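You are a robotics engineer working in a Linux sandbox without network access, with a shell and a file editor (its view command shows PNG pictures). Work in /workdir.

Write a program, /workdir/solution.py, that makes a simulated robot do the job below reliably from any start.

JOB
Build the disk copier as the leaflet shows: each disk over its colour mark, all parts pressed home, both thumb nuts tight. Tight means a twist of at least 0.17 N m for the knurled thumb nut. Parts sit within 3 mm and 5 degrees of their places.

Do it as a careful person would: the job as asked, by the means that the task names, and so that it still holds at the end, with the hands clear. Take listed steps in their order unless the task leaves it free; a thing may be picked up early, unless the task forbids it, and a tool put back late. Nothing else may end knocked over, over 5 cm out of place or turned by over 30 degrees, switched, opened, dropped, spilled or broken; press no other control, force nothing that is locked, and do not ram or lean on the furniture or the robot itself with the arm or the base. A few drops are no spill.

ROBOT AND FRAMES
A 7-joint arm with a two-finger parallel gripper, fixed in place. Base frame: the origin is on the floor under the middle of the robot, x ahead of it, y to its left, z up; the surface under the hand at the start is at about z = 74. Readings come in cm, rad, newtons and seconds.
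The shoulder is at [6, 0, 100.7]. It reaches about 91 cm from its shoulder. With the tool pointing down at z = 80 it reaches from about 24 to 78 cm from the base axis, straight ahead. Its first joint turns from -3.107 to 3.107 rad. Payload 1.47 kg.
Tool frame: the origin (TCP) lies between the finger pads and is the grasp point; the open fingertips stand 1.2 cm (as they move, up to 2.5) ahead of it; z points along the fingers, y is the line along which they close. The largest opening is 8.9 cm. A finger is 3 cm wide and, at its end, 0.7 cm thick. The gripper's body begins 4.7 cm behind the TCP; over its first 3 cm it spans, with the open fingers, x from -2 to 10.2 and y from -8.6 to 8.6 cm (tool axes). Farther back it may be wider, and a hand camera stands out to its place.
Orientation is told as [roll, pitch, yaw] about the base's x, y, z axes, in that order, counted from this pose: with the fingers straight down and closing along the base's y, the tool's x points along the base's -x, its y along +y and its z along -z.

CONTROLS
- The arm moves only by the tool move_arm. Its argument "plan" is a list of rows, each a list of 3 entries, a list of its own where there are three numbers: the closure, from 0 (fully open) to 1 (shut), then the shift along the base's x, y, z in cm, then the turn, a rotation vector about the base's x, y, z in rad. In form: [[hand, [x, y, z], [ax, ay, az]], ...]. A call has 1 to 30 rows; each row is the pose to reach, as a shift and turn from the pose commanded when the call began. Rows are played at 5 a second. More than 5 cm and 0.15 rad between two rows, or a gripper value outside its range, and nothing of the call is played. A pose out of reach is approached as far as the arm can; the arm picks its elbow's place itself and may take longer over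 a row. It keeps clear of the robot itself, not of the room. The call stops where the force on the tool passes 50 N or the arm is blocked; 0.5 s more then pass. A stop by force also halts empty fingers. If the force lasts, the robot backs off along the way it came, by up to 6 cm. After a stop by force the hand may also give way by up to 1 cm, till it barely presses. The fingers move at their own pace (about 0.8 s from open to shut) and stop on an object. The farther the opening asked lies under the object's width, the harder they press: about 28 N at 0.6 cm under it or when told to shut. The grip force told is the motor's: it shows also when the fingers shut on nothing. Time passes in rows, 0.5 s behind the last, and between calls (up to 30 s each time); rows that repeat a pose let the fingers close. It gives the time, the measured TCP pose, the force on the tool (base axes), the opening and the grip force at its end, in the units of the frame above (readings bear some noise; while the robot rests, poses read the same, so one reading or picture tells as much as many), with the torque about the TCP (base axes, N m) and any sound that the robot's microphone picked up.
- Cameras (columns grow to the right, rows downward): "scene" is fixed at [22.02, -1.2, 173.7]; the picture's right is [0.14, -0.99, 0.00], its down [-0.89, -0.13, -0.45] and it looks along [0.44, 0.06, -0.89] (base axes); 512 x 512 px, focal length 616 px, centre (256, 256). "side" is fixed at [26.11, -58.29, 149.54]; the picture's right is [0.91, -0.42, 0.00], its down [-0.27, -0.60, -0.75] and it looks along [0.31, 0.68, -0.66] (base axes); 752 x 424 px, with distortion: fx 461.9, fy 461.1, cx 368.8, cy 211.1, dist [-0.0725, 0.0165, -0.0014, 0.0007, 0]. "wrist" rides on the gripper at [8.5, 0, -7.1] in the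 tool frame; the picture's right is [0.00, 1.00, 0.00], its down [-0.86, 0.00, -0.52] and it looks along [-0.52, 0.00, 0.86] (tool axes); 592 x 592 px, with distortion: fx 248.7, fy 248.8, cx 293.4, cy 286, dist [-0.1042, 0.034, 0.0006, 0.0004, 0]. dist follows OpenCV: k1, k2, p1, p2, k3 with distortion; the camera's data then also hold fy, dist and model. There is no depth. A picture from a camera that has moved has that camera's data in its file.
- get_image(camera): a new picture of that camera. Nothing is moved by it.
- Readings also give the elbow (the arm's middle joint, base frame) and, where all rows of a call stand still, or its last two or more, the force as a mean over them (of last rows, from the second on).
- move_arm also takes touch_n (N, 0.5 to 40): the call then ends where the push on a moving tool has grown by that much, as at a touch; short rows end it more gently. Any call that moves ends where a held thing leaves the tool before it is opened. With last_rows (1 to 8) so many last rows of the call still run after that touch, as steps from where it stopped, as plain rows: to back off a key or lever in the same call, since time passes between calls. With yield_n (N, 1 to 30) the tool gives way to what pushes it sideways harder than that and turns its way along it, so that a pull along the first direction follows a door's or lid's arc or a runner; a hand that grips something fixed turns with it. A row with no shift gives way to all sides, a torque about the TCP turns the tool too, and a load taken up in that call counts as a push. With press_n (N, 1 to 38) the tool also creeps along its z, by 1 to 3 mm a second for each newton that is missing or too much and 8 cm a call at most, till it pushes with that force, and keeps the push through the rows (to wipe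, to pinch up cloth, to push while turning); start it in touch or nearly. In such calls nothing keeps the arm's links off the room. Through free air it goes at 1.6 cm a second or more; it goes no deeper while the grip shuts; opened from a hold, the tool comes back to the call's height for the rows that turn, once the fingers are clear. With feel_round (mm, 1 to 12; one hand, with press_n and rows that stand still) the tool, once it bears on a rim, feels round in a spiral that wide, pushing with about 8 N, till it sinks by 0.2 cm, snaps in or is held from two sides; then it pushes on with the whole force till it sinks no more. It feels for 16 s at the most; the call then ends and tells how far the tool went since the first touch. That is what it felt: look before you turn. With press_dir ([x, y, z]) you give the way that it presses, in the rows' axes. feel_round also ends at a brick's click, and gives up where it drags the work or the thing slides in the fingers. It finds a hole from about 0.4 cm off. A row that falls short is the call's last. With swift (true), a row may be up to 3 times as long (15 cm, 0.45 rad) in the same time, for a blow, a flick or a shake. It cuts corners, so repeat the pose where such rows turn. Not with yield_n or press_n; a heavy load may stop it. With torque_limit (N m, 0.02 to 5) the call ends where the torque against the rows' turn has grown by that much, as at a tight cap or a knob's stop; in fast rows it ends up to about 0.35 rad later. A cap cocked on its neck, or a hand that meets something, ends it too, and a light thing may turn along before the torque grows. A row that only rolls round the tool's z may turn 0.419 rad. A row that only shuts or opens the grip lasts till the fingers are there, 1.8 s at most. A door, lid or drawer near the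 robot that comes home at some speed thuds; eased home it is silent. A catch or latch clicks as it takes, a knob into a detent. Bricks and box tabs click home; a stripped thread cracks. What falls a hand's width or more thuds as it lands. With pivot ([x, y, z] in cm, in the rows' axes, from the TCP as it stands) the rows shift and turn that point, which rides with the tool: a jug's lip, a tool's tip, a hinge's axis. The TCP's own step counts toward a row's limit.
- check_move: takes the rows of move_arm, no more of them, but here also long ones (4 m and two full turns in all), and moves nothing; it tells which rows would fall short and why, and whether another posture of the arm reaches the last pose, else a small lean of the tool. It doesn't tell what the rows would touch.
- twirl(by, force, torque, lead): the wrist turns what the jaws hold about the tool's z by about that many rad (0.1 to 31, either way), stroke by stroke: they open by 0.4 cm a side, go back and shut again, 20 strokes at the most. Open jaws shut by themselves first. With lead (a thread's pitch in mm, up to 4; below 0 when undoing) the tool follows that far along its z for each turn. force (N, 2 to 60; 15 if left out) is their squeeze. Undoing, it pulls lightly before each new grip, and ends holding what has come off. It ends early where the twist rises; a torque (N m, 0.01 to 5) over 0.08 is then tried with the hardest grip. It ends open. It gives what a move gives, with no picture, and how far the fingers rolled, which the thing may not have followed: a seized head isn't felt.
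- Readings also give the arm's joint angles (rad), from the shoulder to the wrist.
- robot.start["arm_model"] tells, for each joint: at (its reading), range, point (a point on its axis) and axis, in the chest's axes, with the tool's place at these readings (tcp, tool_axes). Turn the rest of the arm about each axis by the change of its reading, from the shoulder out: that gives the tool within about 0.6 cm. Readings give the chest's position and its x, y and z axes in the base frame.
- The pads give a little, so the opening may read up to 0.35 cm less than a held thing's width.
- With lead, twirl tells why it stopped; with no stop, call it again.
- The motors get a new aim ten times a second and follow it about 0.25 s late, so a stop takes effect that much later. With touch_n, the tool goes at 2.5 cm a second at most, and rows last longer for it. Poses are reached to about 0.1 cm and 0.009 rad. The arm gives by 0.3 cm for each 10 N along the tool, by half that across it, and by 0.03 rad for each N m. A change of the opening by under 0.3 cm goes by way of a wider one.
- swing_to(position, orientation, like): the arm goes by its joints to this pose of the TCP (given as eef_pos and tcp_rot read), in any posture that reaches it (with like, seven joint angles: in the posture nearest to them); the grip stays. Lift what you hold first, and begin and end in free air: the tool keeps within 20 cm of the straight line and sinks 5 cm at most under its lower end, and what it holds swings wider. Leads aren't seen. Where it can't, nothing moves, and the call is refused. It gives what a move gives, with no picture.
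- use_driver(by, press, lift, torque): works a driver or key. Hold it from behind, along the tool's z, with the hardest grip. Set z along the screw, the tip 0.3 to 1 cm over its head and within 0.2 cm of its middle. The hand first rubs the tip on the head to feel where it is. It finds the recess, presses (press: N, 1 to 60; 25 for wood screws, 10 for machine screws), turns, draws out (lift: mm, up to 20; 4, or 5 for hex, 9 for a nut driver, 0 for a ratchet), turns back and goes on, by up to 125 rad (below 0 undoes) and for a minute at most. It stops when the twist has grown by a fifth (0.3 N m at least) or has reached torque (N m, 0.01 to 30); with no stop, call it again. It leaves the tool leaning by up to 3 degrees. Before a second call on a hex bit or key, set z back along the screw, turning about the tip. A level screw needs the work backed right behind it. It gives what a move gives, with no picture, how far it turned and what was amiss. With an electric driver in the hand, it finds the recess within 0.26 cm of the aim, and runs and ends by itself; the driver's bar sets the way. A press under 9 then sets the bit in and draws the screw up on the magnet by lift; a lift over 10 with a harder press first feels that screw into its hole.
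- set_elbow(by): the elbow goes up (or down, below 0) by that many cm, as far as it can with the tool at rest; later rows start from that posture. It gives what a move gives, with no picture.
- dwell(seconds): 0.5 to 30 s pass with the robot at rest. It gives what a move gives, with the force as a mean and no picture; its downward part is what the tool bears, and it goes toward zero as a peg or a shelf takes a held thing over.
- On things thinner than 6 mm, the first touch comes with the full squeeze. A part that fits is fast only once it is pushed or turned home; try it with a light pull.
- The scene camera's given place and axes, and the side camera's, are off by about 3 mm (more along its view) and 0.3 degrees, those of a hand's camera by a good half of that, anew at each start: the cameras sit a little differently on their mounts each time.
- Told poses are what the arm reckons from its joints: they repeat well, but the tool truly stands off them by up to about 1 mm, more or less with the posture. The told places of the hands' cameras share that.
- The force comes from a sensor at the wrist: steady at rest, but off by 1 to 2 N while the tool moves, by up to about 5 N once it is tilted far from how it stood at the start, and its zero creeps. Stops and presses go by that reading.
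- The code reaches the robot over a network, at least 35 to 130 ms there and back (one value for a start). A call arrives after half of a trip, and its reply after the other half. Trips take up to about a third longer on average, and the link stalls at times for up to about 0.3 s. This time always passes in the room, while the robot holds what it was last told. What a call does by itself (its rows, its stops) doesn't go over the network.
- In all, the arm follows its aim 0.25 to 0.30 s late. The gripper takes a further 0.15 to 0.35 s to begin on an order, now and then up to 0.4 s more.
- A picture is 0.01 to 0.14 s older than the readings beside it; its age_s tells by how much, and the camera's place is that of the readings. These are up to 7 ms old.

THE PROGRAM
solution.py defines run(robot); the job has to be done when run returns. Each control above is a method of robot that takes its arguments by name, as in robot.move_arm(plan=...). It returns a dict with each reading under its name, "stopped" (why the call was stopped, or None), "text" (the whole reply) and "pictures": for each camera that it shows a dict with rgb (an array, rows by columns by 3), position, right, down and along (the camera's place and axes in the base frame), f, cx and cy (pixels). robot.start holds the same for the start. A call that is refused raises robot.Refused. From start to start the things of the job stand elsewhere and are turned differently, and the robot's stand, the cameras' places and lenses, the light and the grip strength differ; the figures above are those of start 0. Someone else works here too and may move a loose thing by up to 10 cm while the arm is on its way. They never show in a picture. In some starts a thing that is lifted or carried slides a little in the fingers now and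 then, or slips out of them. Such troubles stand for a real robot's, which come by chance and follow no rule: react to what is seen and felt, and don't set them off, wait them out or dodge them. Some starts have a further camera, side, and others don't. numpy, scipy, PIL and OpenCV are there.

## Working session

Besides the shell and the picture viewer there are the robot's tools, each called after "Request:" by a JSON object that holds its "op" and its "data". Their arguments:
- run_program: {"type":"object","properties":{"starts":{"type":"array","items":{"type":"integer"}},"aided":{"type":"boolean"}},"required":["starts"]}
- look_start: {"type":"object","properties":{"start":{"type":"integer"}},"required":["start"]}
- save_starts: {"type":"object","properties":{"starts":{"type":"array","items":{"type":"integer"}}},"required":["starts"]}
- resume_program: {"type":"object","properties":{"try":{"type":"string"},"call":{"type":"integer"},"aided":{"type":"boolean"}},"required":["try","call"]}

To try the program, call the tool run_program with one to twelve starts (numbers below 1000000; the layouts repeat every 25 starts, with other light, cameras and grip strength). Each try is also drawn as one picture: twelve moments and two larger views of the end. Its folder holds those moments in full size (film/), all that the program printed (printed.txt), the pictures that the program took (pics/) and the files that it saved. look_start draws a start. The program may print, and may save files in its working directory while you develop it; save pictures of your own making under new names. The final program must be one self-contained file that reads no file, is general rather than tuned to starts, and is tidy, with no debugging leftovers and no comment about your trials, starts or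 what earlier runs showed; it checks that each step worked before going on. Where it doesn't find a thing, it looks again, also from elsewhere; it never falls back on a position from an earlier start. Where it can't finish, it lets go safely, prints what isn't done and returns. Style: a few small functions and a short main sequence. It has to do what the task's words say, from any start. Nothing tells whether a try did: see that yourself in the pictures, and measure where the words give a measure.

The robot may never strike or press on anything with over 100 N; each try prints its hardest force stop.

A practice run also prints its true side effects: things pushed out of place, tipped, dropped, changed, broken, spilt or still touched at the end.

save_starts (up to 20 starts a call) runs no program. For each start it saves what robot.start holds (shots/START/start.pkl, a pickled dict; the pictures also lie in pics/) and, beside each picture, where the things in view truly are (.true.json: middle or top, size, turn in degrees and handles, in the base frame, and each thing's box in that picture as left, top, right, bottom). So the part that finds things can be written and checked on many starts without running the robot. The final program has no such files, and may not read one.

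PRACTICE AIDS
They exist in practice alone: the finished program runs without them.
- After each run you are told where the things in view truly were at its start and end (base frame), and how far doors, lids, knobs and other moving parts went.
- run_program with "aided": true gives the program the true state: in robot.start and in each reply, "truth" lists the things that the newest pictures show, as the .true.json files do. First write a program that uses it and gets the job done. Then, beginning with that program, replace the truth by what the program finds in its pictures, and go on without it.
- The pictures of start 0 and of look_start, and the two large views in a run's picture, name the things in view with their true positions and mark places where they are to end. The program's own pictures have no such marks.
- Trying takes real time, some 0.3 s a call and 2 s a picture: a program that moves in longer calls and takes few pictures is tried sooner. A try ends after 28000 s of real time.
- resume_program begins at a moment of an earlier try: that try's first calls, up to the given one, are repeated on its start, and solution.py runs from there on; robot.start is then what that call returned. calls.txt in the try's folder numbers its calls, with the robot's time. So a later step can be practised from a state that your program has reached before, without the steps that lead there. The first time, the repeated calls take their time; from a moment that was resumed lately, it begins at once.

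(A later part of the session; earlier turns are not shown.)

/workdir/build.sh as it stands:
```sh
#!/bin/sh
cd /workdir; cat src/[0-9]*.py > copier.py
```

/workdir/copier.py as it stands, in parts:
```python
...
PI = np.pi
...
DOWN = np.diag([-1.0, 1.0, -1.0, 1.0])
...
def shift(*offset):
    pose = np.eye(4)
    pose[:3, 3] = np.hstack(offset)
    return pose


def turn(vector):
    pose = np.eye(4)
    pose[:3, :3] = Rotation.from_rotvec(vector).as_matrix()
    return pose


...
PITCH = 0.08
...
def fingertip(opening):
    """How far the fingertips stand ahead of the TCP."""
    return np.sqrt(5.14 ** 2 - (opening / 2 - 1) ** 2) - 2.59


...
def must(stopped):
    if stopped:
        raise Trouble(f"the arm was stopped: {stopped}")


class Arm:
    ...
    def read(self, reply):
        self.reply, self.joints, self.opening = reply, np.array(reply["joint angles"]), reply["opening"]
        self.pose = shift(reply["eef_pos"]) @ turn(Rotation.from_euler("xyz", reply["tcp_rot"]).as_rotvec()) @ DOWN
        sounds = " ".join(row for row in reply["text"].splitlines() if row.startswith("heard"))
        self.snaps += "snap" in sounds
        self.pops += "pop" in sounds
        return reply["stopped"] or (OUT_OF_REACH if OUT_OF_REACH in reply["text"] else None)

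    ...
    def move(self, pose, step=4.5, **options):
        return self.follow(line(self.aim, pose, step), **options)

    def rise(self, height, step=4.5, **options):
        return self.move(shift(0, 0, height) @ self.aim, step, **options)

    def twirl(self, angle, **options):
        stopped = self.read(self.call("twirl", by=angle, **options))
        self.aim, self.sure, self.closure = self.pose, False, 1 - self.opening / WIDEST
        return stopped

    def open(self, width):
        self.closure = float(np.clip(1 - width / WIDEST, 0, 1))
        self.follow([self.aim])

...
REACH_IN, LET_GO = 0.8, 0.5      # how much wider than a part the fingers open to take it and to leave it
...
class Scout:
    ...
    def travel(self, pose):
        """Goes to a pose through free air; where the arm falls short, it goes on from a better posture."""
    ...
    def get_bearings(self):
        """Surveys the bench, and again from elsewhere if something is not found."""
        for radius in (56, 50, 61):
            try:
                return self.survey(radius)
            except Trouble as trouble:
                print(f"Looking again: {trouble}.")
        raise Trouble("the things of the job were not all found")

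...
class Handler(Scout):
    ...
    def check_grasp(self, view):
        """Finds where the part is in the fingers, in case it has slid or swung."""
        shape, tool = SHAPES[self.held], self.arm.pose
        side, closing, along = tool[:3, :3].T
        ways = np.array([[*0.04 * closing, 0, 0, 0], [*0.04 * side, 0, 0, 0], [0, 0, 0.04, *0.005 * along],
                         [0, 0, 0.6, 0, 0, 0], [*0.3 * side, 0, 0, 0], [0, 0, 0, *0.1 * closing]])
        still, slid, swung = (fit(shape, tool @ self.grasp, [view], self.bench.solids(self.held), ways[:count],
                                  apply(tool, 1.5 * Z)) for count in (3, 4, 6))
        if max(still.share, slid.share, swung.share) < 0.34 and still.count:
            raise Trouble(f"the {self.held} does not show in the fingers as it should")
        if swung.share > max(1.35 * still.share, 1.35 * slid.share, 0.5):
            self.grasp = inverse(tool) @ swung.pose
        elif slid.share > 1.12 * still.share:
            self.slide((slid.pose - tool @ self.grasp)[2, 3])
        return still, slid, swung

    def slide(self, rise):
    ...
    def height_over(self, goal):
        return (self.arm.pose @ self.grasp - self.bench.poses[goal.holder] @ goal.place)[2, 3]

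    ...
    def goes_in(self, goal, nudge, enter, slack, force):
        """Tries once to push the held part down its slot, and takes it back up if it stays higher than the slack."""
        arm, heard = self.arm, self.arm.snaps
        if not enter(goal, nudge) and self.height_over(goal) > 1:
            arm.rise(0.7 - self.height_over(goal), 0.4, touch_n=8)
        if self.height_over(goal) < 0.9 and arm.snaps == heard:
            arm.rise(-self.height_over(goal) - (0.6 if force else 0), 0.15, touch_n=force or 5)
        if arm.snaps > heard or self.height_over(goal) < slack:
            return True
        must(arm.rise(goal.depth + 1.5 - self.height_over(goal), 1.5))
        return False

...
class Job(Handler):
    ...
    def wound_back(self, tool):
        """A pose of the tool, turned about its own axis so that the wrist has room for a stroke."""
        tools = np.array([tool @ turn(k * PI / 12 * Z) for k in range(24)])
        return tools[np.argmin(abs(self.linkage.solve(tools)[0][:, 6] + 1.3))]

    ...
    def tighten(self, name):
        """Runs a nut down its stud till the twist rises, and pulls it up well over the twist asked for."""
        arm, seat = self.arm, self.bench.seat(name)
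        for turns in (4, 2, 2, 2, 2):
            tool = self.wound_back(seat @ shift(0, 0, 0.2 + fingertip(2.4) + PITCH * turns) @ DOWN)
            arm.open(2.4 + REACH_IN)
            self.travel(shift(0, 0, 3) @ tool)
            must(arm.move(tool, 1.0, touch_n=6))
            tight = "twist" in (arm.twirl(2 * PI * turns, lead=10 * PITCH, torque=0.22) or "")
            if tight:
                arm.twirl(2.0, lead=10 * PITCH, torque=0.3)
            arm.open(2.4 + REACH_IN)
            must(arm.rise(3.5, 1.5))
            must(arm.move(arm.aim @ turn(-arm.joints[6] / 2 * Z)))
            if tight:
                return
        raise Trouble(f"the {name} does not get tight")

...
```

```bash
cd /workdir; for s in 605 624; do grep "^creep\|^final\|Trace\|Error\|^PLAN" runs/030_start$s/log.txt; done; for s in 609 606; do grep -v "^  #" runs/030_start$s/log.txt | cut -c1-200; done
```

```text
PLAN boot stick 3.46 1.64 [1.3, 0.0, 4.57, -0.0, -15.0, 180.0] 0 cpu 1.9
creep 0.58 0 [0.1, -0.4, 2.3]
creep 0.56 0 [-0.1, 0.2, 2.8]
creep 0.52 0 [-0.8, 0.0, 4.4]
creep 0.51 0 [-1.0, 0.0, 5.0]
creep 0.45 0 [-1.3, 0.2, 5.8]
creep 0.45 0 [-1.4, 0.2, 5.9]
creep 0.41 0 [-1.5, 0.3, 7.1]
creep 0.4 0 [-1.9, 0.4, 7.6]
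creep 0.32 0 [-2.5, 0.2, 9.0]
creep 0.32 0 [-2.4, 0.5, 8.8]
creep 0.3 0 [-3.1, 0.4, 9.7]
creep 0.05 1 [-1.9, 0.2, 5.7] T [-0.01, -0.02, 0.07] yaw 0.2 tilt 0
creep 0.01 1 [-2.1, 0.1, 7.0] T [-0.01, -0.02, 0.07] yaw 0.2 tilt 0
creep 0.01 1 [-2.1, 0.3, 7.0] T [-0.01, -0.02, 0.07] yaw 0.2 tilt 0
creep -0.02 1 [-2.4, 0.1, 7.5] T [-0.01, -0.02, -0.03] yaw 0.2 tilt 0
creep -0.03 1 [-3.4, 0.0, 9.9] T [-0.01, -0.02, -0.03] yaw 0.2 tilt 0
creep -0.04 1 [-3.4, 0.3, 10.0] T [-0.01, -0.02, -0.03] yaw 0.2 tilt 0
creep -0.04 1 [-4.5, 0.3, 12.3] T [-0.01, -0.02, -0.03] yaw 0.2 tilt 1
final T [-0.01, -0.02, -0.03] yaw 0.2 tilt 1
PLAN outer memory 5.41 6.8 [-0.08, 0.0, 3.79, 0.0, -22.5, 0.0] 0 cpu 1.0
creep 0.46 0 [-0.1, 0.5, 0.1]
creep 0.46 0 [-0.1, 0.6, 0.2]
creep 0.35 0 [-0.3, 0.5, 0.3]
creep 0.35 0 [-0.2, 0.5, 0.2]
creep 0.24 0 [0.0, 0.7, 0.4]
creep 0.24 0 [0.1, 0.8, 0.5]
creep 0.14 0 [0.1, 0.8, 0.5]
creep 0.1 0 [0.0, 0.4, 1.8]
creep 0.09 0 [0.1, 0.4, 2.0]
creep 0.07 0 [-0.1, 0.4, 2.8]
creep -0.01 1 [0.9, -0.4, 2.9] T [-0.07, 0.02, -0.0] yaw 0.4 tilt 0
creep -0.01 1 [-1.2, 0.4, 5.4] T [-0.07, 0.02, -0.0] yaw 0.4 tilt 0
creep -0.01 1 [-1.1, 0.3, 5.5] T [-0.07, 0.02, -0.0] yaw 0.4 tilt 0
creep -0.01 1 [-2.1, 0.8, 7.4] T [-0.07, 0.02, -0.0] yaw -0.6 tilt 0
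creep -0.01 1 [-2.1, 0.8, 7.5] T [-0.07, 0.02, -0.0] yaw -0.6 tilt 0
creep -0.01 1 [-3.0, 0.8, 9.7] T [-0.07, 0.02, -0.0] yaw -0.6 tilt 0
creep -0.01 1 [-3.7, 0.9, 11.5] T [-0.07, 0.02, -0.0] yaw -0.6 tilt 0
final T [-0.07, 0.02, -0.0] yaw 0.4 tilt 0
PLAN heat sink 3.59 2.4 [-0.6, 0.0, 3.64, 0.0, 7.5, -180.0] 3 cpu 1.5
creep 0.55 0 [0.2, -0.2, -0.1]
creep 0.42 0 [0.3, 0.0, 0.0]
creep 0.34 0 [0.0, 0.3, 0.1]
creep 0.34 0 [0.2, 0.4, 0.0]
creep 0.24 0 [0.3, 0.3, -0.1]
creep 0.24 0 [0.1, 0.3, 0.0]
creep 0.14 0 [0.3, 0.2, 0.3]
creep 0.12 0 [0.1, 0.1, 1.9]
creep 0.11 0 [0.2, 0.1, 2.1]
creep 0.03 1 [0.8, 0.8, 0.8] T [0.02, 0.02, 0.01] yaw 89.8 tilt 0
creep 0.03 1 [-0.2, 0.4, 2.6] T [0.02, 0.02, 0.01] yaw 89.8 tilt 0
creep 0.03 1 [-1.2, 0.0, 4.6] T [0.02, 0.02, 0.01] yaw 89.8 tilt 0
creep 0.03 1 [-1.2, -0.1, 4.6] T [0.02, 0.02, 0.01] yaw 89.8 tilt 0
creep 0.03 1 [-2.1, -0.3, 6.5] T [0.02, 0.02, 0.01] yaw 89.8 tilt 0
creep 0.03 1 [-3.2, -0.5, 8.5] T [0.02, 0.02, 0.01] yaw 89.8 tilt 0
creep 0.03 1 [-3.3, -0.6, 8.3] T [0.02, 0.02, 0.01] yaw 89.8 tilt 0
final T [0.02, 0.02, 0.01] yaw 89.8 tilt 0
PLAN boot stick 3.47 1.64 [1.3, 0.0, 4.57, -0.0, -15.0, 180.0] 0 cpu 1.2
creep 0.56 0 [0.3, 0.0, 2.0]
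creep 0.56 0 [0.8, -0.2, 2.0]
creep 0.51 0 [0.0, -0.2, 3.3]
creep 0.5 0 [-0.5, -0.1, 4.1]
creep 0.47 0 [-1.1, 0.2, 5.2]
creep 0.47 0 [-0.9, 0.1, 5.3]
creep 0.46 0 [-1.2, 0.2, 5.7]
creep 0.4 0 [-1.2, 0.3, 6.1]
creep 0.4 0 [-1.5, 0.1, 5.9]
creep 0.37 0 [-1.8, 0.3, 7.0]
creep 0.31 0 [-2.4, 0.4, 8.2]
creep 0.31 0 [-2.3, 0.3, 8.0]
creep 0.3 0 [-1.2, 0.2, 8.3]
creep 0.05 1 [-1.6, 0.3, 6.6] T [0.08, 0.01, 0.06] yaw -0.3 tilt 0
creep 0.05 1 [-1.5, 0.1, 6.6] T [0.08, 0.01, 0.06] yaw -0.3 tilt 0
creep 0.04 1 [0.0, -0.1, 6.2] T [0.08, 0.01, 0.06] yaw -0.3 tilt 0
creep -0.03 1 [-1.9, 0.3, 7.3] T [0.08, 0.01, -0.04] yaw -0.3 tilt 0
creep -0.03 1 [-1.1, 0.2, 8.2] T [0.08, 0.01, -0.04] yaw -0.3 tilt 0
creep -0.03 1 [-1.1, 0.4, 8.1] T [0.08, 0.01, -0.04] yaw -0.3 tilt 0
creep -0.04 1 [-3.3, 0.6, 10.6] T [0.08, 0.01, -0.04] yaw -0.3 tilt 0
final T [0.08, 0.01, -0.04] yaw -0.3 tilt 0
SPOT (38.8, 10.5) 4.9
rolled 1 None [-0.85 -0.77  1.02  2.5   0.7   1.2   3.06] [-2.77, 16.79, 123.59]
rolled -1 None [ 0.07 -0.38  0.23  2.54  0.1   0.98 -1.34] [-0.18, 0.78, 129.78]
rolled 1 None [-0.91 -0.84  1.06  2.49  0.75  1.25  3.01] [-2.71, 18.7, 122.08]
rolled -1 None [ 0.   -0.39  0.3   2.54  0.13  0.98 -1.37] [-0.5, 1.5, 129.69]
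rolled None [-0.93 -0.86  1.07  2.48  0.77  1.27  2.99] [-2.6, 19.3, 121.72]
rise None
elbow out of reach [-0.86 -0.8   0.96  2.43  0.66  1.32  3.06] [-3.19, 17.19, 123.23] [ 0.01   0.02   0.     0.001 -0.    -0.001] time_s: 32.1|eef_pos: [38.78, 10.5, 95.77]|tcp_rot: [0.003, 0.0, -0.19
rise None [-0.87 -0.83  0.9   2.35  0.62  1.42  3.06]
SPOT (36, 0) 4.9
rolled 1 None [-0.97 -0.85  0.86  2.63  0.65  1.23  3.02] [-1.91, 18.51, 122.7]
rolled -1 None [ 0.04 -0.55 -0.04  2.68 -0.03  1.01 -1.28] [-4.8, -0.71, 128.41]
rolled 1 None [-0.97 -0.86  0.86  2.63  0.65  1.23  3.02] [-1.88, 18.69, 122.4]
rolled -1 None [ 0.04 -0.55 -0.04  2.67 -0.03  1.02 -1.29] [-4.8, -0.68, 128.42]
rolled None [-0.96 -0.85  0.85  2.63  0.64  1.23  3.03] [-2.11, 18.43, 122.68]
rise None
elbow out of reach [-0.94 -0.85  0.77  2.56  0.57  1.31  3.06] [-2.71, 17.9, 122.81] [-0.01   0.    -0.01   0.002 -0.001  0.   ] time_s: 64.6|eef_pos: [35.98, -0.03, 95.76]|tcp_rot: [0.0, -0.002, -0.4
rise out of reach [-0.94 -0.85  0.76  2.56  0.57  1.32  3.06]
SPOT (33, 7) 4.9
rolled 1 None [-0.68 -0.94  0.82  2.68  0.66  1.28  2.99] [-8.41, 16.61, 120.8]
rolled -1 None [ 0.38 -0.64 -0.12  2.73 -0.08  1.05 -1.24] [-6.2, -5.51, 127.31]
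rolled 1 None [-0.67 -0.94  0.81  2.69  0.66  1.28  3.  ] [-8.5, 16.4, 120.92]
rolled -1 None [ 0.39 -0.65 -0.13  2.73 -0.09  1.05 -1.24] [-6.2, -5.82, 127.2]
rolled None [-0.68 -0.94  0.81  2.69  0.66  1.28  2.99] [-8.4, 16.39, 120.9]
rise None
elbow out of reach [-0.65 -0.93  0.72  2.62  0.58  1.36  3.03] [-8.8, 15.6, 121.31] [ 0.     0.01  -0.02   0.     0.002  0.   ] time_s: 97.8|eef_pos: [33.0, 6.99, 95.8]|tcp_rot: [0.002, 0.0, -0.187]|c
rise None [-0.71 -0.97  0.69  2.52  0.56  1.48  3.  ]
SPOT (42, 5) 4.9
rolled 1 None [-1.21 -0.88  1.14  2.42  0.82  1.29  3.06] [2.89, 21.39, 121.09]
rolled -1 None [-0.35 -0.34  0.46  2.48  0.18  0.97 -1.32] [1.7, 3.99, 129.9]
rolled 1 None [-1.24 -0.93  1.15  2.41  0.85  1.34  3.03] [3.3, 22.59, 119.89]
rolled -1 None [-0.37 -0.35  0.49  2.48  0.19  0.97 -1.32] [1.69, 4.3, 129.79]
rolled None [-1.25 -0.96  1.16  2.41  0.87  1.36  3.01] [3.49, 23.12, 119.28]
rise None
elbow out of reach [-1.22 -0.91  1.07  2.35  0.78  1.4   3.06] [2.81, 21.79, 120.69] [0.03 0.03 0.   0.   0.   0.  ] time_s: 130.6|eef_pos: [41.99, 4.99, 95.82]|tcp_rot: [0.004, 0.002, -0.45]|contact_
rise None [-1.23 -0.92  1.01  2.28  0.74  1.5   3.06]
cpu 1 MB 104
SPOT (38.8, 10.5) 4.2
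rolled 1 None [-0.59 -0.56  0.83  2.52  0.46  1.07  2.55] [-2.32, 10.21, 127.41]
rolled -1 None [ 0.18 -0.38  0.13  2.54  0.06  0.97 -1.31] [-0.01, -0.4, 129.91]
rolled 1 None [-0.58 -0.56  0.82  2.52  0.46  1.06  2.55] [-2.39, 10.1, 127.41]
rolled -1 None [ 0.18 -0.38  0.12  2.54  0.06  0.97 -1.31] [0.1, -0.41, 129.9]
rolled None [-0.58 -0.56  0.82  2.52  0.46  1.06  2.56] [-2.32, 10.0, 127.5]
rise None
elbow out of reach [ 0.13 -0.42  0.16  2.47  0.07  1.09  2.88] [-1.4, -0.2, 129.5] [ 0.02  -0.01   0.04  -0.002 -0.001  0.   ] time_s: 34.6|eef_pos: [38.8, 10.49, 95.83]|tcp_rot: [-0.002, 0.0, 0.513]|
rise None [ 0.13 -0.45  0.16  2.39  0.07  1.19  2.87]
SPOT (36, 0) 4.2
rolled 1 None [-0.84 -0.76  0.77  2.64  0.55  1.16  2.42] [-2.9, 15.5, 124.49]
rolled -1 None [ 0.03 -0.55 -0.03  2.67 -0.02  1.02 -1.3 ] [-4.8, -0.5, 128.4]
rolled 1 None [-0.85 -0.76  0.77  2.64  0.55  1.16  2.41] [-2.89, 15.6, 124.51]
rolled -1 None [ 0.02 -0.55 -0.02  2.67 -0.01  1.02 -1.3 ] [-4.79, -0.38, 128.4]
rolled None [-0.84 -0.76  0.76  2.64  0.54  1.16  2.42] [-2.92, 15.29, 124.6]
rise None
elbow out of reach [-0.29 -0.61  0.26  2.59  0.16  1.15  2.74] [-5.69, 4.9, 127.59] [ 0.05 -0.04 -0.04  0.    0.    0.  ] time_s: 70.5|eef_pos: [35.99, -0.02, 95.81]|tcp_rot: [-0.002, 0.002, 0.253]|co
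rise None [-0.3  -0.63  0.25  2.51  0.15  1.26  2.74]
SPOT (33, 7) 4.2
rolled 1 None [-0.64 -0.91  0.79  2.69  0.62  1.25  2.32] [-8.49, 15.31, 121.69]
rolled -1 None [ 0.28 -0.64 -0.03  2.73 -0.02  1.05 -1.3 ] [-6.7, -3.79, 127.4]
rolled 1 None [-0.64 -0.91  0.79  2.69  0.63  1.26  2.32] [-8.5, 15.52, 121.5]
rolled -1 None [ 0.29 -0.64 -0.03  2.73 -0.02  1.05 -1.3 ] [-6.62, -3.91, 127.39]
rolled None [-0.63 -0.91  0.78  2.69  0.63  1.25  2.32] [-8.51, 15.29, 121.71]
rise None
elbow out of reach [ 0.16 -0.68  0.08  2.65  0.06  1.17  2.83] [-8.2, -1.9, 126.78] [-0.03   0.12  -0.01  -0.001  0.002  0.   ] time_s: 106.2|eef_pos: [32.99, 7.04, 95.79]|tcp_rot: [0.002, -0.001, 0.5
rise None [ 0.18 -0.7   0.06  2.56  0.04  1.27  2.84]
SPOT (42, 5) 4.2
rolled 1 None [-0.44 -0.36  0.55  2.48  0.22  0.98  2.85] [1.61, 5.11, 129.69]
rolled -1 None [ 0.18 -0.3  -0.04  2.48 -0.02  0.96 -1.16] [2.3, -0.92, 130.2]
rolled 1 None [-0.46 -0.36  0.56  2.48  0.23  0.98  2.84] [1.59, 5.31, 129.7]
rolled -1 None [ 0.17 -0.3  -0.03  2.48 -0.01  0.96 -1.16] [2.29, -0.81, 130.21]
rolled None [-0.46 -0.36  0.56  2.48  0.23  0.98  2.84] [1.69, 5.28, 129.69]
rise None
elbow out of reach [-0.17 -0.36  0.28  2.41  0.11  1.08  2.94] [0.6, 2.39, 129.91] [-0.01  0.    0.    0.    0.    0.  ] time_s: 142.0|eef_pos: [41.99, 4.97, 95.83]|tcp_rot: [-0.001, 0.002, 0.25]|cont
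rise None [-0.18 -0.39  0.28  2.34  0.11  1.19  2.93]
SPOT (40, -8) 4.2
rolled 1 None [-0.94 -0.45  0.67  2.52  0.32  1.01  2.66] [3.2, 9.29, 128.79]
rolled -1 None [-0.22 -0.36 -0.01  2.53 -0.    0.97 -1.28] [0.81, 1.1, 129.99]
rolled 1 None [-0.93 -0.45  0.65  2.52  0.32  1.01  2.66] [3.19, 9.1, 128.89]
rolled -1 None [-0.22 -0.36 -0.01  2.53 -0.01  0.97 -1.27] [0.79, 1.09, 130.02]
rolled None [-0.92 -0.45  0.65  2.52  0.31  1.01  2.66] [3.2, 9.08, 128.91]
rise None
elbow out of reach [-0.76 -0.45  0.48  2.45  0.22  1.1   2.73] [1.41, 7.69, 129.1] [-0.02  -0.03   0.    -0.002  0.     0.001] time_s: 176.6|eef_pos: [39.98, -7.97, 95.78]|tcp_rot: [-0.004, 0.0, -0.01
rise None [-0.76 -0.48  0.45  2.37  0.22  1.22  2.73]
SPOT (31, 0) 4.2
rolled 1 None [-0.71 -0.95  0.63  2.78  0.53  1.25  2.4 ] [-8.22, 16.32, 121.21]
rolled -1 None [ 0.27 -0.79 -0.26  2.8  -0.2   1.13 -1.13] [-10.29, -5.98, 124.89]
rolled 1 None [-0.7  -0.94  0.63  2.77  0.52  1.25  2.42] [-8.2, 16.01, 121.41]
rolled -1 None [ 0.27 -0.8  -0.25  2.8  -0.2   1.13 -1.13] [-10.39, -5.9, 124.79]
rolled None [-0.7  -0.94  0.63  2.78  0.52  1.25  2.41] [-8.21, 16.11, 121.3]
rise None
elbow out of reach [-0.24 -0.82  0.2   2.72  0.16  1.24  2.74] [-11.0, 5.29, 124.51] [ 0.09 -0.03 -0.04  0.    0.    0.  ] time_s: 210.8|eef_pos: [31.03, 0.0, 95.77]|tcp_rot: [-0.002, 0.003, 0.25]|con
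rise None [-0.24 -0.83  0.18  2.62  0.13  1.34  2.75]
SPOT (25, 20) 4.2
rolled 1 None [ 0.03 -0.85  0.7   2.71  0.55  1.21  2.43] [-13.5, 2.8, 123.0]
rolled -1 None [ 0.93 -0.66 -0.12  2.74 -0.08  1.06 -1.22] [-1.69, -11.41, 127.1]
rolled 1 None [ 0.02 -0.86  0.71  2.7   0.55  1.21  2.43] [-13.6, 3.0, 122.9]
rolled -1 None [ 0.94 -0.65 -0.13  2.74 -0.09  1.06 -1.2 ] [-1.5, -11.52, 127.11]
rolled None [ 0.03 -0.86  0.7   2.71  0.55  1.21  2.43] [-13.61, 2.8, 122.91]
rise None
elbow out of reach [ 0.52 -0.71  0.25  2.66  0.17  1.19  2.76] [-7.88, -6.51, 126.2] [ 0.04   0.04  -0.03   0.    -0.    -0.002] time_s: 246.8|eef_pos: [24.97, 20.02, 95.79]|tcp_rot: [-0.004, 0.0, 1.0
rise None [ 0.51 -0.73  0.24  2.57  0.16  1.3   2.75]
cpu 1 MB 105
```

```bash
cd /workdir && python - <<'E'
p='src/70_main.py'; s=open(p).read()
a=s[s.index("        for turns in (4, 2, 2, 2, 2):"):s.index("            if tight:\n                return")]
b="""        for _ in range(6):
            tool = self.wound_back(seat @ shift(0, 0, 0.2 + fingertip(2.4) + 2 * PITCH) @ DOWN)
            arm.open(2.4 + REACH_IN)
            self.travel(shift(0, 0, 3) @ tool)
            must(arm.move(tool, 1.0, touch_n=6))
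            tight = "twist" in (arm.twirl(4 * PI, lead=10 * PITCH, torque=0.22) or "")
            if tight:
                arm.twirl(2.0, lead=10 * PITCH, torque=0.3)
            arm.open(2.4 + REACH_IN)
            arm.rise(1.5, 1.5)      # this may fall short till the wrist is unwound
            must(arm.move(arm.aim @ turn(-arm.joints[6] / 2 * Z)))
            must(arm.rise(2, 1.5))
"""
s=s.replace(a,b).replace("[:, 6] + 1.3))]","[:, 6] + 1.7))]")
open(p,'w').write(s)
p='src/60_job.py'; s=open(p).read()
a="""            arm.rise(-self.height_over(goal) - (0.6 if force else 0), 0.15, touch_n=force or 5)
"""
b=a+"""        if arm.snaps > heard and self.height_over(goal) > 0.06:      # a catch may take before the part is quite down
            arm.rise(-0.5, 0.1, touch_n=10)
"""
assert a in s; s=s.replace(a,b).replace("        return still, slid, swung\n","")
open(p,'w').write(s)
E
./build.sh; grep -c "" copier.py; for r in runs/029_start*; do echo $r $(grep -c "TAKEN" $r/log.txt) $(grep "^slide" $r/log.txt | awk '{printf "%s ",$2}') $(grep -c "^ASIDE" $r/log.txt) $(tail -1 $r/log.txt); done
```

```text
1837
runs/029_start605 3 0.24 -0.7 -0.57 3 cpu 302 MB 567
runs/029_start606 6 -0.06 -0.26 -0.5 0.1 -0.24 -0.46 -0.13 0.15 6 cpu 332 MB 663
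runs/029_start609 1 0.46 -0.43 0.14 3 cpu 367 MB 574
runs/029_start611 5 0.07 -0.31 -0.39 -0.21 3 cpu 321 MB 664
runs/029_start615 1 0.11 3 cpu 294 MB 566
runs/029_start616 1 0.12 -0.03 0 cpu 272 MB 492
runs/029_start617 1 0.07 4 cpu 339 MB 709
runs/029_start624 3 -0.05 0.14 -0.2 3 cpu 312 MB 664
```

View /workdir/runs/029_start617/film.png

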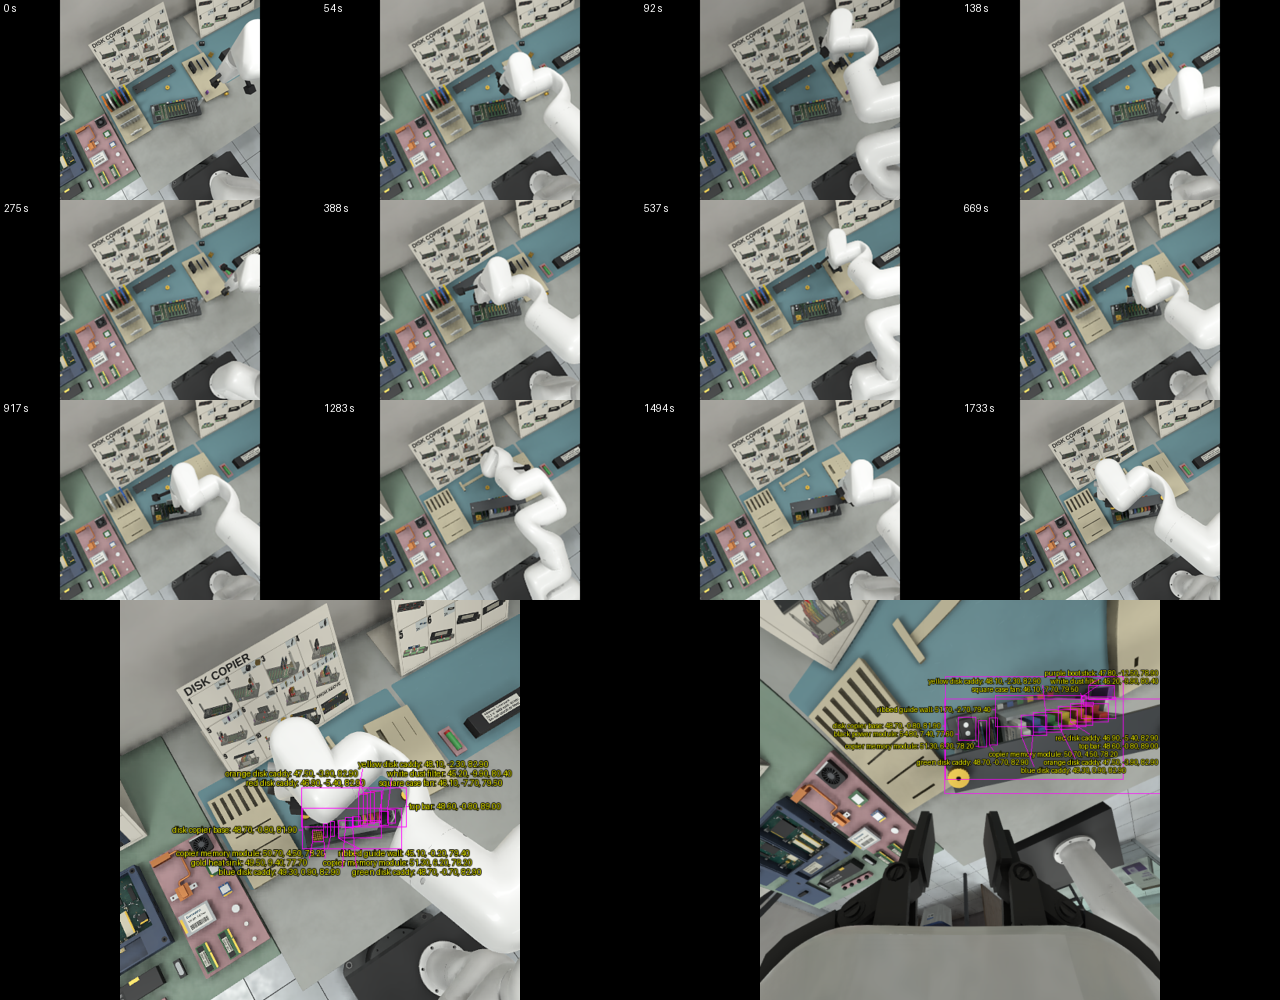

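```bash
cd /workdir && python - <<'E'
p='src/70_main.py'; s=open(p).read()
a="""    except Trouble as trouble:
        print(f"Stopped, since"""
b="""    except Exception as trouble:
        print(f"Stopped, since"""
assert a in s; open(p,'w').write(s.replace(a,b))
E
./build.sh; cp copier.py solution.py; python -m pyflakes solution.py 2>/dev/null; python -c "import solution"
```

```text
(no output)
```

Request:
{"op": "run_program", "data": {"starts": [701,703,708,711,713,716,719,722]}}

```text
start 701: the program ran to its end; ended at 1606 s after 622 calls; force stops 0; side effects: none; picture: runs/031_start701/film.png
truly, at the start (base frame, cm): disk copier base middle [44.3, -4.9, 81.9], turned -46.0 degrees; ribbed guide wall middle [62.7, 17.5, 78.8], turned -89.0 degrees; ribbed guide wall middle [57.2, 17.4, 78.8], turned -89.0 degrees; square case fan middle [39.9, -29.3, 77.0], turned 88.0 degrees; white dust filter middle [51.5, 17.3, 78.3], turned 1.0 degrees; top bar middle [63.0, -6.5, 75.5], turned -82.0 degrees; copier memory module middle [69.3, -30.0, 76.3], turned -90.0 degrees; copier memory module middle [69.3, -34.0, 76.3], turned -90.0 degrees; gold heat sink middle [69.6, -16.8, 75.2], turned -60.0 degrees; black power module middle [52.1, -32.6, 76.7], turned -123.0 degrees; purple boot stick middle [52.8, -24.6, 77.2], turned -90.0 degrees; red disk caddy middle [71.5, 16.4, 80.1], turned -89.0 degrees; orange disk caddy middle [71.4, 23.6, 80.1], turned -89.0 degrees; yellow disk caddy middle [71.6, 11.6, 80.1], turned -89.0 degrees; green disk caddy middle [71.5, 18.8, 80.1], turned -89.0 degrees; blue disk caddy middle [71.5, 14.0, 80.1], turned -89.0 degrees
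truly, at the end (base frame, cm): disk copier base middle [44.3, -4.9, 81.9], turned -46.0 degrees; ribbed guide wall middle [46.3, -1.9, 79.4], turned -46.0 degrees; ribbed guide wall middle [41.3, -6.8, 79.4], turned 134.0 degrees; square case fan middle [39.2, 0.4, 79.5], turned 134.0 degrees; white dust filter middle [37.6, 2.1, 80.4], turned -46.0 degrees; top bar middle [44.4, -4.9, 89.0], turned 134.0 degrees; copier memory module middle [48.2, -8.9, 78.2], turned -46.0 degrees; copier memory module middle [49.6, -10.3, 78.2], turned -46.0 degrees; gold heat sink middle [53.2, -10.0, 77.7], turned 44.0 degrees; black power module middle [49.1, -13.9, 77.6], turned -46.0 degrees; purple boot stick middle [34.0, 0.8, 78.9], turned -46.0 degrees; red disk caddy middle [40.8, -1.3, 82.9], turned -46.0 degrees; orange disk caddy middle [42.0, -2.5, 82.9], turned -46.0 degrees; yellow disk caddy middle [43.2, -3.8, 82.9], turned -46.0 degrees; green disk caddy middle [44.4, -5.0, 82.9], turned -46.0 degrees; blue disk caddy middle [45.6, -6.2, 82.9], turned -46.0 degrees
The copier is built, and both nuts are tight.

start 703: the program ran to its end; ended at 1676 s after 628 calls; force stops 0; side effects: none; picture: runs/031_start703/film.png
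truly, at the start (base frame, cm): disk copier base middle [46.6, -2.4, 81.9], turned -2.0 degrees; ribbed guide wall middle [62.7, 21.2, 78.8], turned -89.0 degrees; ribbed guide wall middle [57.2, 21.2, 78.8], turned -89.0 degrees; square case fan middle [63.0, -45.2, 77.0], turned -64.0 degrees; white dust filter middle [51.5, 21.1, 78.3], turned 1.0 degrees; top bar middle [71.2, -1.4, 75.5], turned -94.0 degrees; copier memory module middle [69.3, -25.0, 76.3], turned -91.0 degrees; copier memory module middle [69.3, -29.0, 76.3], turned -91.0 degrees; gold heat sink middle [77.6, -26.1, 75.0], turned 21.0 degrees; black power module middle [60.4, -14.9, 75.5], turned 26.0 degrees; purple boot stick middle [52.9, -19.3, 77.2], turned -91.0 degrees; red disk caddy middle [71.5, 20.1, 80.1], turned -89.0 degrees; orange disk caddy middle [71.4, 27.3, 80.1], turned -89.0 degrees; yellow disk caddy middle [71.5, 15.3, 80.1], turned -89.0 degrees; green disk caddy middle [71.4, 22.5, 80.1], turned -89.0 degrees; blue disk caddy middle [71.5, 17.7, 80.1], turned -89.0 degrees
truly, at the end (base frame, cm): disk copier base middle [46.6, -2.4, 81.9], turned -2.0 degrees; ribbed guide wall middle [45.9, 1.2, 79.4], turned -2.0 degrees; ribbed guide wall middle [45.7, -5.8, 79.4], turned 178.0 degrees; square case fan middle [39.2, -2.1, 79.5], turned 178.0 degrees; white dust filter middle [36.9, -2.0, 80.4], turned -2.0 degrees; top bar middle [46.5, -2.4, 89.0], turned 178.0 degrees; copier memory module middle [52.2, -2.6, 78.2], turned -2.0 degrees; copier memory module middle [54.1, -2.6, 78.2], turned -2.0 degrees; gold heat sink middle [56.5, 0.1, 77.7], turned -92.0 degrees; black power module middle [56.3, -5.5, 77.6], turned 178.0 degrees; purple boot stick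 middle [35.2, -5.4, 78.9], turned -2.0 degrees; red disk caddy middle [41.6, -2.2, 82.9], turned -2.0 degrees; orange disk caddy middle [43.3, -2.3, 82.9], turned -2.0 degrees; yellow disk caddy middle [45.0, -2.3, 82.9], turned -2.0 degrees; green disk caddy middle [46.7, -2.4, 82.9], turned -2.0 degrees; blue disk caddy middle [48.4, -2.4, 82.9], turned -2.0 degrees
The copier is built, and both nuts are tight.

start 708: the program ran to its end; ended at 1810 s after 670 calls; force stops 0; side effects: none; picture: runs/031_start708/film.png
truly, at the start (base frame, cm): disk copier base middle [36.5, 11.8, 81.9], turned -173.0 degrees; ribbed guide wall middle [62.5, 27.6, 78.8], turned -90.0 degrees; ribbed guide wall middle [57.0, 27.6, 78.8], turned -90.0 degrees; square case fan middle [49.3, -0.6, 77.0], turned -40.0 degrees; white dust filter middle [51.3, 27.6, 78.3], turned 0.0 degrees; top bar middle [68.4, 2.2, 75.5], turned -94.0 degrees; copier memory module middle [62.5, -23.0, 76.3], turned -92.0 degrees; copier memory module middle [62.4, -27.0, 76.3], turned -92.0 degrees; gold heat sink middle [63.8, 14.1, 75.2], turned -45.0 degrees; black power module middle [61.6, 4.4, 74.9], turned 80.0 degrees; purple boot stick middle [46.2, -16.9, 77.2], turned -92.0 degrees; red disk caddy middle [71.3, 26.4, 80.1], turned -90.0 degrees; orange disk caddy middle [71.3, 33.6, 80.1], turned -90.0 degrees; yellow disk caddy middle [71.3, 21.6, 80.1], turned -90.0 degrees; green disk caddy middle [71.3, 28.8, 80.1], turned -90.0 degrees; blue disk caddy middle [71.3, 24.0, 80.1], turned -90.0 degrees
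truly, at the end (base frame, cm): disk copier base middle [36.5, 11.8, 81.9], turned -173.0 degrees; ribbed guide wall middle [37.7, 8.4, 79.4], turned -173.0 degrees; ribbed guide wall middle [36.9, 15.4, 79.4], turned 7.0 degrees; square case fan middle [43.9, 12.7, 79.5], turned 7.0 degrees; white dust filter middle [46.2, 13.0, 80.4], turned -173.0 degrees; top bar middle [36.5, 11.9, 89.0], turned 7.0 degrees; copier memory module middle [31.0, 11.2, 78.2], turned -173.0 degrees; copier memory module middle [29.1, 10.9, 78.2], turned -173.0 degrees; gold heat sink middle [27.1, 7.9, 77.7], turned -173.0 degrees; black power module middle [26.5, 13.4, 77.6], turned 7.0 degrees; purple boot stick middle [47.3, 16.6, 78.9], turned 7.0 degrees; red disk caddy middle [41.5, 12.4, 82.9], turned -173.0 degrees; orange disk caddy middle [39.8, 12.2, 82.9], turned -173.0 degrees; yellow disk caddy middle [38.1, 12.0, 82.9], turned -173.0 degrees; green disk caddy middle [36.4, 11.8, 82.9], turned -173.0 degrees; blue disk caddy middle [34.7, 11.6, 82.9], turned -173.0 degrees
The copier is built, and both nuts are tight.

start 711: the program ran to its end; ended at 2555 s after 936 calls; force stops 0; side effects: none; picture: runs/031_start711/film.png
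truly, at the start (base frame, cm): disk copier base middle [44.9, 6.2, 81.9], turned 177.0 degrees; ribbed guide wall middle [59.6, 22.6, 78.8], turned -89.0 degrees; ribbed guide wall middle [54.1, 22.6, 78.8], turned -89.0 degrees; square case fan middle [43.5, -10.9, 77.0], turned 24.0 degrees; white dust filter middle [48.4, 22.5, 78.3], turned 1.0 degrees; top bar middle [65.2, -0.8, 75.5], turned -101.0 degrees; copier memory module middle [68.0, -26.2, 76.3], turned -90.0 degrees; copier memory module middle [68.0, -30.2, 76.3], turned -90.0 degrees; gold heat sink middle [60.1, -32.1, 76.8], turned -61.0 degrees; black power module middle [75.7, -34.2, 75.6], turned 25.0 degrees; purple boot stick middle [51.6, -20.7, 77.2], turned -90.0 degrees; red disk caddy middle [68.4, 21.6, 80.1], turned -89.0 degrees; orange disk caddy middle [68.3, 28.8, 80.1], turned -89.0 degrees; yellow disk caddy middle [68.5, 16.8, 80.1], turned -89.0 degrees; green disk caddy middle [68.3, 24.0, 80.1], turned -89.0 degrees; blue disk caddy middle [68.4, 19.2, 80.1], turned -89.0 degrees
truly, at the end (base frame, cm): disk copier base middle [44.9, 6.2, 81.9], turned 177.0 degrees; ribbed guide wall middle [45.4, 2.7, 79.4], turned 177.0 degrees; ribbed guide wall middle [45.8, 9.7, 79.4], turned -3.0 degrees; square case fan middle [52.3, 5.9, 79.5], turned 177.0 degrees; white dust filter middle [54.6, 5.7, 80.4], turned 177.0 degrees; top bar middle [44.8, 6.3, 89.0], turned 177.0 degrees; copier memory module middle [39.3, 6.5, 78.2], turned 177.0 degrees; copier memory module middle [37.4, 6.6, 78.2], turned 178.0 degrees; gold heat sink middle [35.0, 3.9, 77.7], turned -3.0 degrees; black power module middle [35.2, 9.5, 77.6], turned 177.0 degrees; purple boot stick middle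 [56.4, 9.0, 79.0], turned -3.0 degrees; red disk caddy middle [49.9, 6.0, 82.9], turned 177.0 degrees; orange disk caddy middle [48.2, 6.0, 82.9], turned 177.0 degrees; yellow disk caddy middle [46.5, 6.1, 82.9], turned 177.0 degrees; green disk caddy middle [44.8, 6.2, 82.9], turned 177.0 degrees; blue disk caddy middle [43.1, 6.3, 82.9], turned 177.0 degrees
Trouble with the power module: it slipped out of the fingers.
Trouble with the fan: it slipped out of the fingers.
The copier is built, and both nuts are tight.

start 713: the program ran to its end; ended at 1741 s after 658 calls; force stops 0; side effects: none; picture: runs/031_start713/film.png
truly, at the start (base frame, cm): disk copier base middle [52.9, -10.4, 81.9], turned 131.0 degrees; ribbed guide wall middle [62.5, 12.6, 78.8], turned -90.0 degrees; ribbed guide wall middle [57.0, 12.6, 78.8], turned -90.0 degrees; square case fan middle [78.9, -38.1, 77.0], turned -17.0 degrees; white dust filter middle [51.3, 12.6, 78.3], turned 0.0 degrees; top bar middle [69.8, -11.0, 75.5], turned -90.0 degrees; copier memory module middle [68.4, -34.8, 76.3], turned -88.0 degrees; copier memory module middle [68.5, -38.8, 76.3], turned -88.0 degrees; gold heat sink middle [74.6, -1.4, 75.0], turned -80.0 degrees; black power module middle [61.2, -31.4, 76.7], turned -177.0 degrees; purple boot stick middle [51.7, -29.9, 77.2], turned -88.0 degrees; red disk caddy middle [71.3, 11.4, 80.1], turned -90.0 degrees; orange disk caddy middle [71.3, 18.6, 80.1], turned -90.0 degrees; yellow disk caddy middle [71.3, 6.6, 80.1], turned -90.0 degrees; green disk caddy middle [71.3, 13.8, 80.1], turned -90.0 degrees; blue disk caddy middle [71.3, 9.0, 80.1], turned -90.0 degrees
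truly, at the end (base frame, cm): disk copier base middle [52.9, -10.4, 81.9], turned 131.0 degrees; ribbed guide wall middle [50.8, -13.3, 79.4], turned 131.0 degrees; ribbed guide wall middle [56.1, -8.7, 79.4], turned -49.0 degrees; square case fan middle [57.8, -16.0, 79.5], turned -49.0 degrees; white dust filter middle [59.3, -17.7, 80.4], turned 131.0 degrees; top bar middle [52.9, -10.4, 89.0], turned -49.0 degrees; copier memory module middle [49.2, -6.2, 78.2], turned 131.0 degrees; copier memory module middle [48.0, -4.7, 78.2], turned 131.0 degrees; gold heat sink middle [44.3, -4.8, 77.7], turned -49.0 degrees; black power module middle [48.6, -1.2, 77.6], turned 131.0 degrees; purple boot stick middle [62.9, -16.6, 78.9], turned -49.0 degrees; red disk caddy middle [56.2, -14.1, 82.9], turned 131.0 degrees; orange disk caddy middle [55.1, -12.9, 82.9], turned 131.0 degrees; yellow disk caddy middle [54.0, -11.6, 82.9], turned 131.0 degrees; green disk caddy middle [52.8, -10.3, 82.9], turned 131.0 degrees; blue disk caddy middle [51.7, -9.0, 82.9], turned 131.0 degrees
Trouble with the right nut: the fingers did not get the right nut.
The copier is built, and both nuts are tight.

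start 716: the program ran to its end; ended at 1872 s after 715 calls; force stops 0; side effects: none; picture: runs/031_start716/film.png
truly, at the start (base frame, cm): disk copier base middle [50.8, 8.6, 81.9], turned -9.0 degrees; ribbed guide wall middle [54.8, 29.1, 78.8], turned -77.0 degrees; ribbed guide wall middle [49.4, 27.9, 78.8], turned -77.0 degrees; square case fan middle [79.7, -26.8, 77.0], turned -147.0 degrees; white dust filter middle [43.8, 26.6, 78.3], turned 13.0 degrees; top bar middle [75.0, 9.5, 75.5], turned -91.0 degrees; copier memory module middle [74.1, -14.6, 76.3], turned -91.0 degrees; copier memory module middle [74.0, -18.6, 76.3], turned -91.0 degrees; gold heat sink middle [83.5, -15.2, 75.0], turned 140.0 degrees; black power module middle [75.8, 5.8, 76.7], turned -158.0 degrees; purple boot stick middle [57.7, -8.8, 77.2], turned -91.0 degrees; red disk caddy middle [63.6, 29.8, 80.1], turned -77.0 degrees; orange disk caddy middle [62.1, 36.8, 80.1], turned -77.0 degrees; yellow disk caddy middle [64.7, 25.1, 80.1], turned -77.0 degrees; green disk caddy middle [63.1, 32.1, 80.1], turned -77.0 degrees; blue disk caddy middle [64.1, 27.5, 80.1], turned -77.0 degrees
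truly, at the end (base frame, cm): disk copier base middle [50.8, 8.7, 81.9], turned -9.0 degrees; ribbed guide wall middle [50.6, 12.3, 79.4], turned -9.0 degrees; ribbed guide wall middle [49.4, 5.3, 79.4], turned 171.0 degrees; square case fan middle [43.5, 9.9, 79.5], turned -9.0 degrees; white dust filter middle [41.1, 10.3, 80.4], turned -9.0 degrees; top bar middle [50.7, 8.6, 89.0], turned -9.0 degrees; copier memory module middle [56.3, 7.8, 78.2], turned -9.0 degrees; copier memory module middle [58.2, 7.5, 78.2], turned -9.0 degrees; gold heat sink middle [60.9, 9.9, 77.7], turned 81.0 degrees; black power module middle [60.0, 4.4, 77.6], turned -9.0 degrees; purple boot stick middle [39.0, 7.1, 78.9], turned 171.0 degrees; red disk caddy middle [45.8, 9.5, 82.9], turned -9.0 degrees; orange disk caddy middle [47.5, 9.2, 82.9], turned -9.0 degrees; yellow disk caddy middle [49.2, 8.9, 82.9], turned -9.0 degrees; green disk caddy middle [50.9, 8.7, 82.9], turned -10.0 degrees; blue disk caddy middle [52.5, 8.4, 82.9], turned -9.0 degrees
Trouble with the fan: it slipped out of the fingers.
The copier is built, and both nuts are tight.

start 719: the program ran to its end; ended at 1986 s after 738 calls; force stops 0; side effects: none; picture: runs/031_start719/film.png
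truly, at the start (base frame, cm): disk copier base middle [47.7, 2.4, 81.9], turned 23.0 degrees; ribbed guide wall middle [64.7, 21.7, 78.8], turned -92.0 degrees; ribbed guide wall middle [59.2, 21.8, 78.8], turned -92.0 degrees; square case fan middle [61.1, -11.8, 77.0], turned -101.0 degrees; white dust filter middle [53.5, 22.0, 78.3], turned -2.0 degrees; top bar middle [73.2, -1.7, 75.5], turned -91.0 degrees; copier memory module middle [73.5, -26.7, 76.3], turned -95.0 degrees; copier memory module middle [73.2, -30.6, 76.3], turned -95.0 degrees; gold heat sink middle [47.4, -16.6, 75.0], turned -46.0 degrees; black power module middle [63.5, -24.9, 76.7], turned 79.0 degrees; purple boot stick middle [57.5, -19.8, 77.2], turned -95.0 degrees; red disk caddy middle [73.4, 20.2, 80.1], turned -92.0 degrees; orange disk caddy middle [73.6, 27.4, 80.1], turned -92.0 degrees; yellow disk caddy middle [73.3, 15.4, 80.1], turned -92.0 degrees; green disk caddy middle [73.5, 22.6, 80.1], turned -92.0 degrees; blue disk caddy middle [73.3, 17.8, 80.1], turned -92.0 degrees
truly, at the end (base frame, cm): disk copier base middle [47.8, 2.4, 81.9], turned 23.0 degrees; ribbed guide wall middle [45.6, 5.3, 79.4], turned 23.0 degrees; ribbed guide wall middle [48.4, -1.1, 79.4], turned -157.0 degrees; square case fan middle [41.0, -0.5, 79.5], turned 23.0 degrees; white dust filter middle [38.8, -1.5, 80.4], turned 23.0 degrees; top bar middle [47.7, 2.4, 89.0], turned 23.0 degrees; copier memory module middle [52.9, 4.6, 78.2], turned 23.0 degrees; copier memory module middle [54.6, 5.4, 78.2], turned 23.0 degrees; gold heat sink middle [55.6, 8.9, 77.7], turned 23.0 degrees; black power module middle [57.9, 3.7, 77.6], turned -157.0 degrees; purple boot stick middle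 [38.7, -5.2, 78.9], turned -156.0 degrees; red disk caddy middle [43.2, 0.4, 82.9], turned 23.0 degrees; orange disk caddy middle [44.7, 1.1, 82.9], turned 23.0 degrees; yellow disk caddy middle [46.3, 1.8, 82.9], turned 24.0 degrees; green disk caddy middle [47.8, 2.5, 82.9], turned 23.0 degrees; blue disk caddy middle [49.4, 3.1, 82.9], turned 23.0 degrees
Trouble with the boot stick: it slipped out of the fingers.
The copier is built, and both nuts are tight.

start 722: the program ran to its end; ended at 1739 s after 661 calls; force stops 0; side effects: none; picture: runs/031_start722/film.png
truly, at the start (base frame, cm): disk copier base middle [46.4, -10.5, 81.9], turned -180.0 degrees; ribbed guide wall middle [62.4, 11.9, 78.8], turned -90.0 degrees; ribbed guide wall middle [56.9, 11.9, 78.8], turned -90.0 degrees; square case fan middle [47.5, -24.0, 77.0], turned 108.0 degrees; white dust filter middle [51.1, 11.8, 78.3], turned 0.0 degrees; top bar middle [65.4, -11.0, 75.5], turned -91.0 degrees; copier memory module middle [70.2, -35.0, 76.3], turned -89.0 degrees; copier memory module middle [70.3, -39.0, 76.3], turned -89.0 degrees; gold heat sink middle [46.4, -39.8, 75.0], turned -88.0 degrees; black power module middle [74.5, -15.3, 74.9], turned -57.0 degrees; purple boot stick middle [53.6, -29.8, 77.2], turned -89.0 degrees; red disk caddy middle [71.1, 10.8, 80.1], turned -90.0 degrees; orange disk caddy middle [71.1, 18.0, 80.1], turned -90.0 degrees; yellow disk caddy middle [71.2, 6.0, 80.1], turned -90.0 degrees; green disk caddy middle [71.1, 13.2, 80.1], turned -90.0 degrees; blue disk caddy middle [71.2, 8.4, 80.1], turned -90.0 degrees
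truly, at the end (base frame, cm): disk copier base middle [46.4, -10.5, 81.9], turned -180.0 degrees; ribbed guide wall middle [47.1, -14.0, 79.4], turned -180.0 degrees; ribbed guide wall middle [47.1, -7.0, 79.4], turned 0.0 degrees; square case fan middle [53.8, -10.5, 79.5], turned 0.0 degrees; white dust filter middle [56.1, -10.4, 80.4], turned -180.0 degrees; top bar middle [46.4, -10.4, 89.0], turned 0.0 degrees; copier memory module middle [40.8, -10.5, 78.2], turned -180.0 degrees; copier memory module middle [38.9, -10.5, 78.2], turned -179.0 degrees; gold heat sink middle [36.6, -13.3, 77.7], turned 0.0 degrees; black power module middle [36.6, -7.7, 77.6], turned -180.0 degrees; purple boot stick middle [57.7, -7.1, 78.9], turned 0.0 degrees; red disk caddy middle [51.4, -10.5, 82.9], turned -180.0 degrees; orange disk caddy middle [49.7, -10.5, 82.9], turned -180.0 degrees; yellow disk caddy middle [48.0, -10.5, 82.9], turned -180.0 degrees; green disk caddy middle [46.3, -10.5, 82.9], turned -180.0 degrees; blue disk caddy middle [44.6, -10.5, 82.9], turned -180.0 degrees
The copier is built, and both nuts are tight.
```

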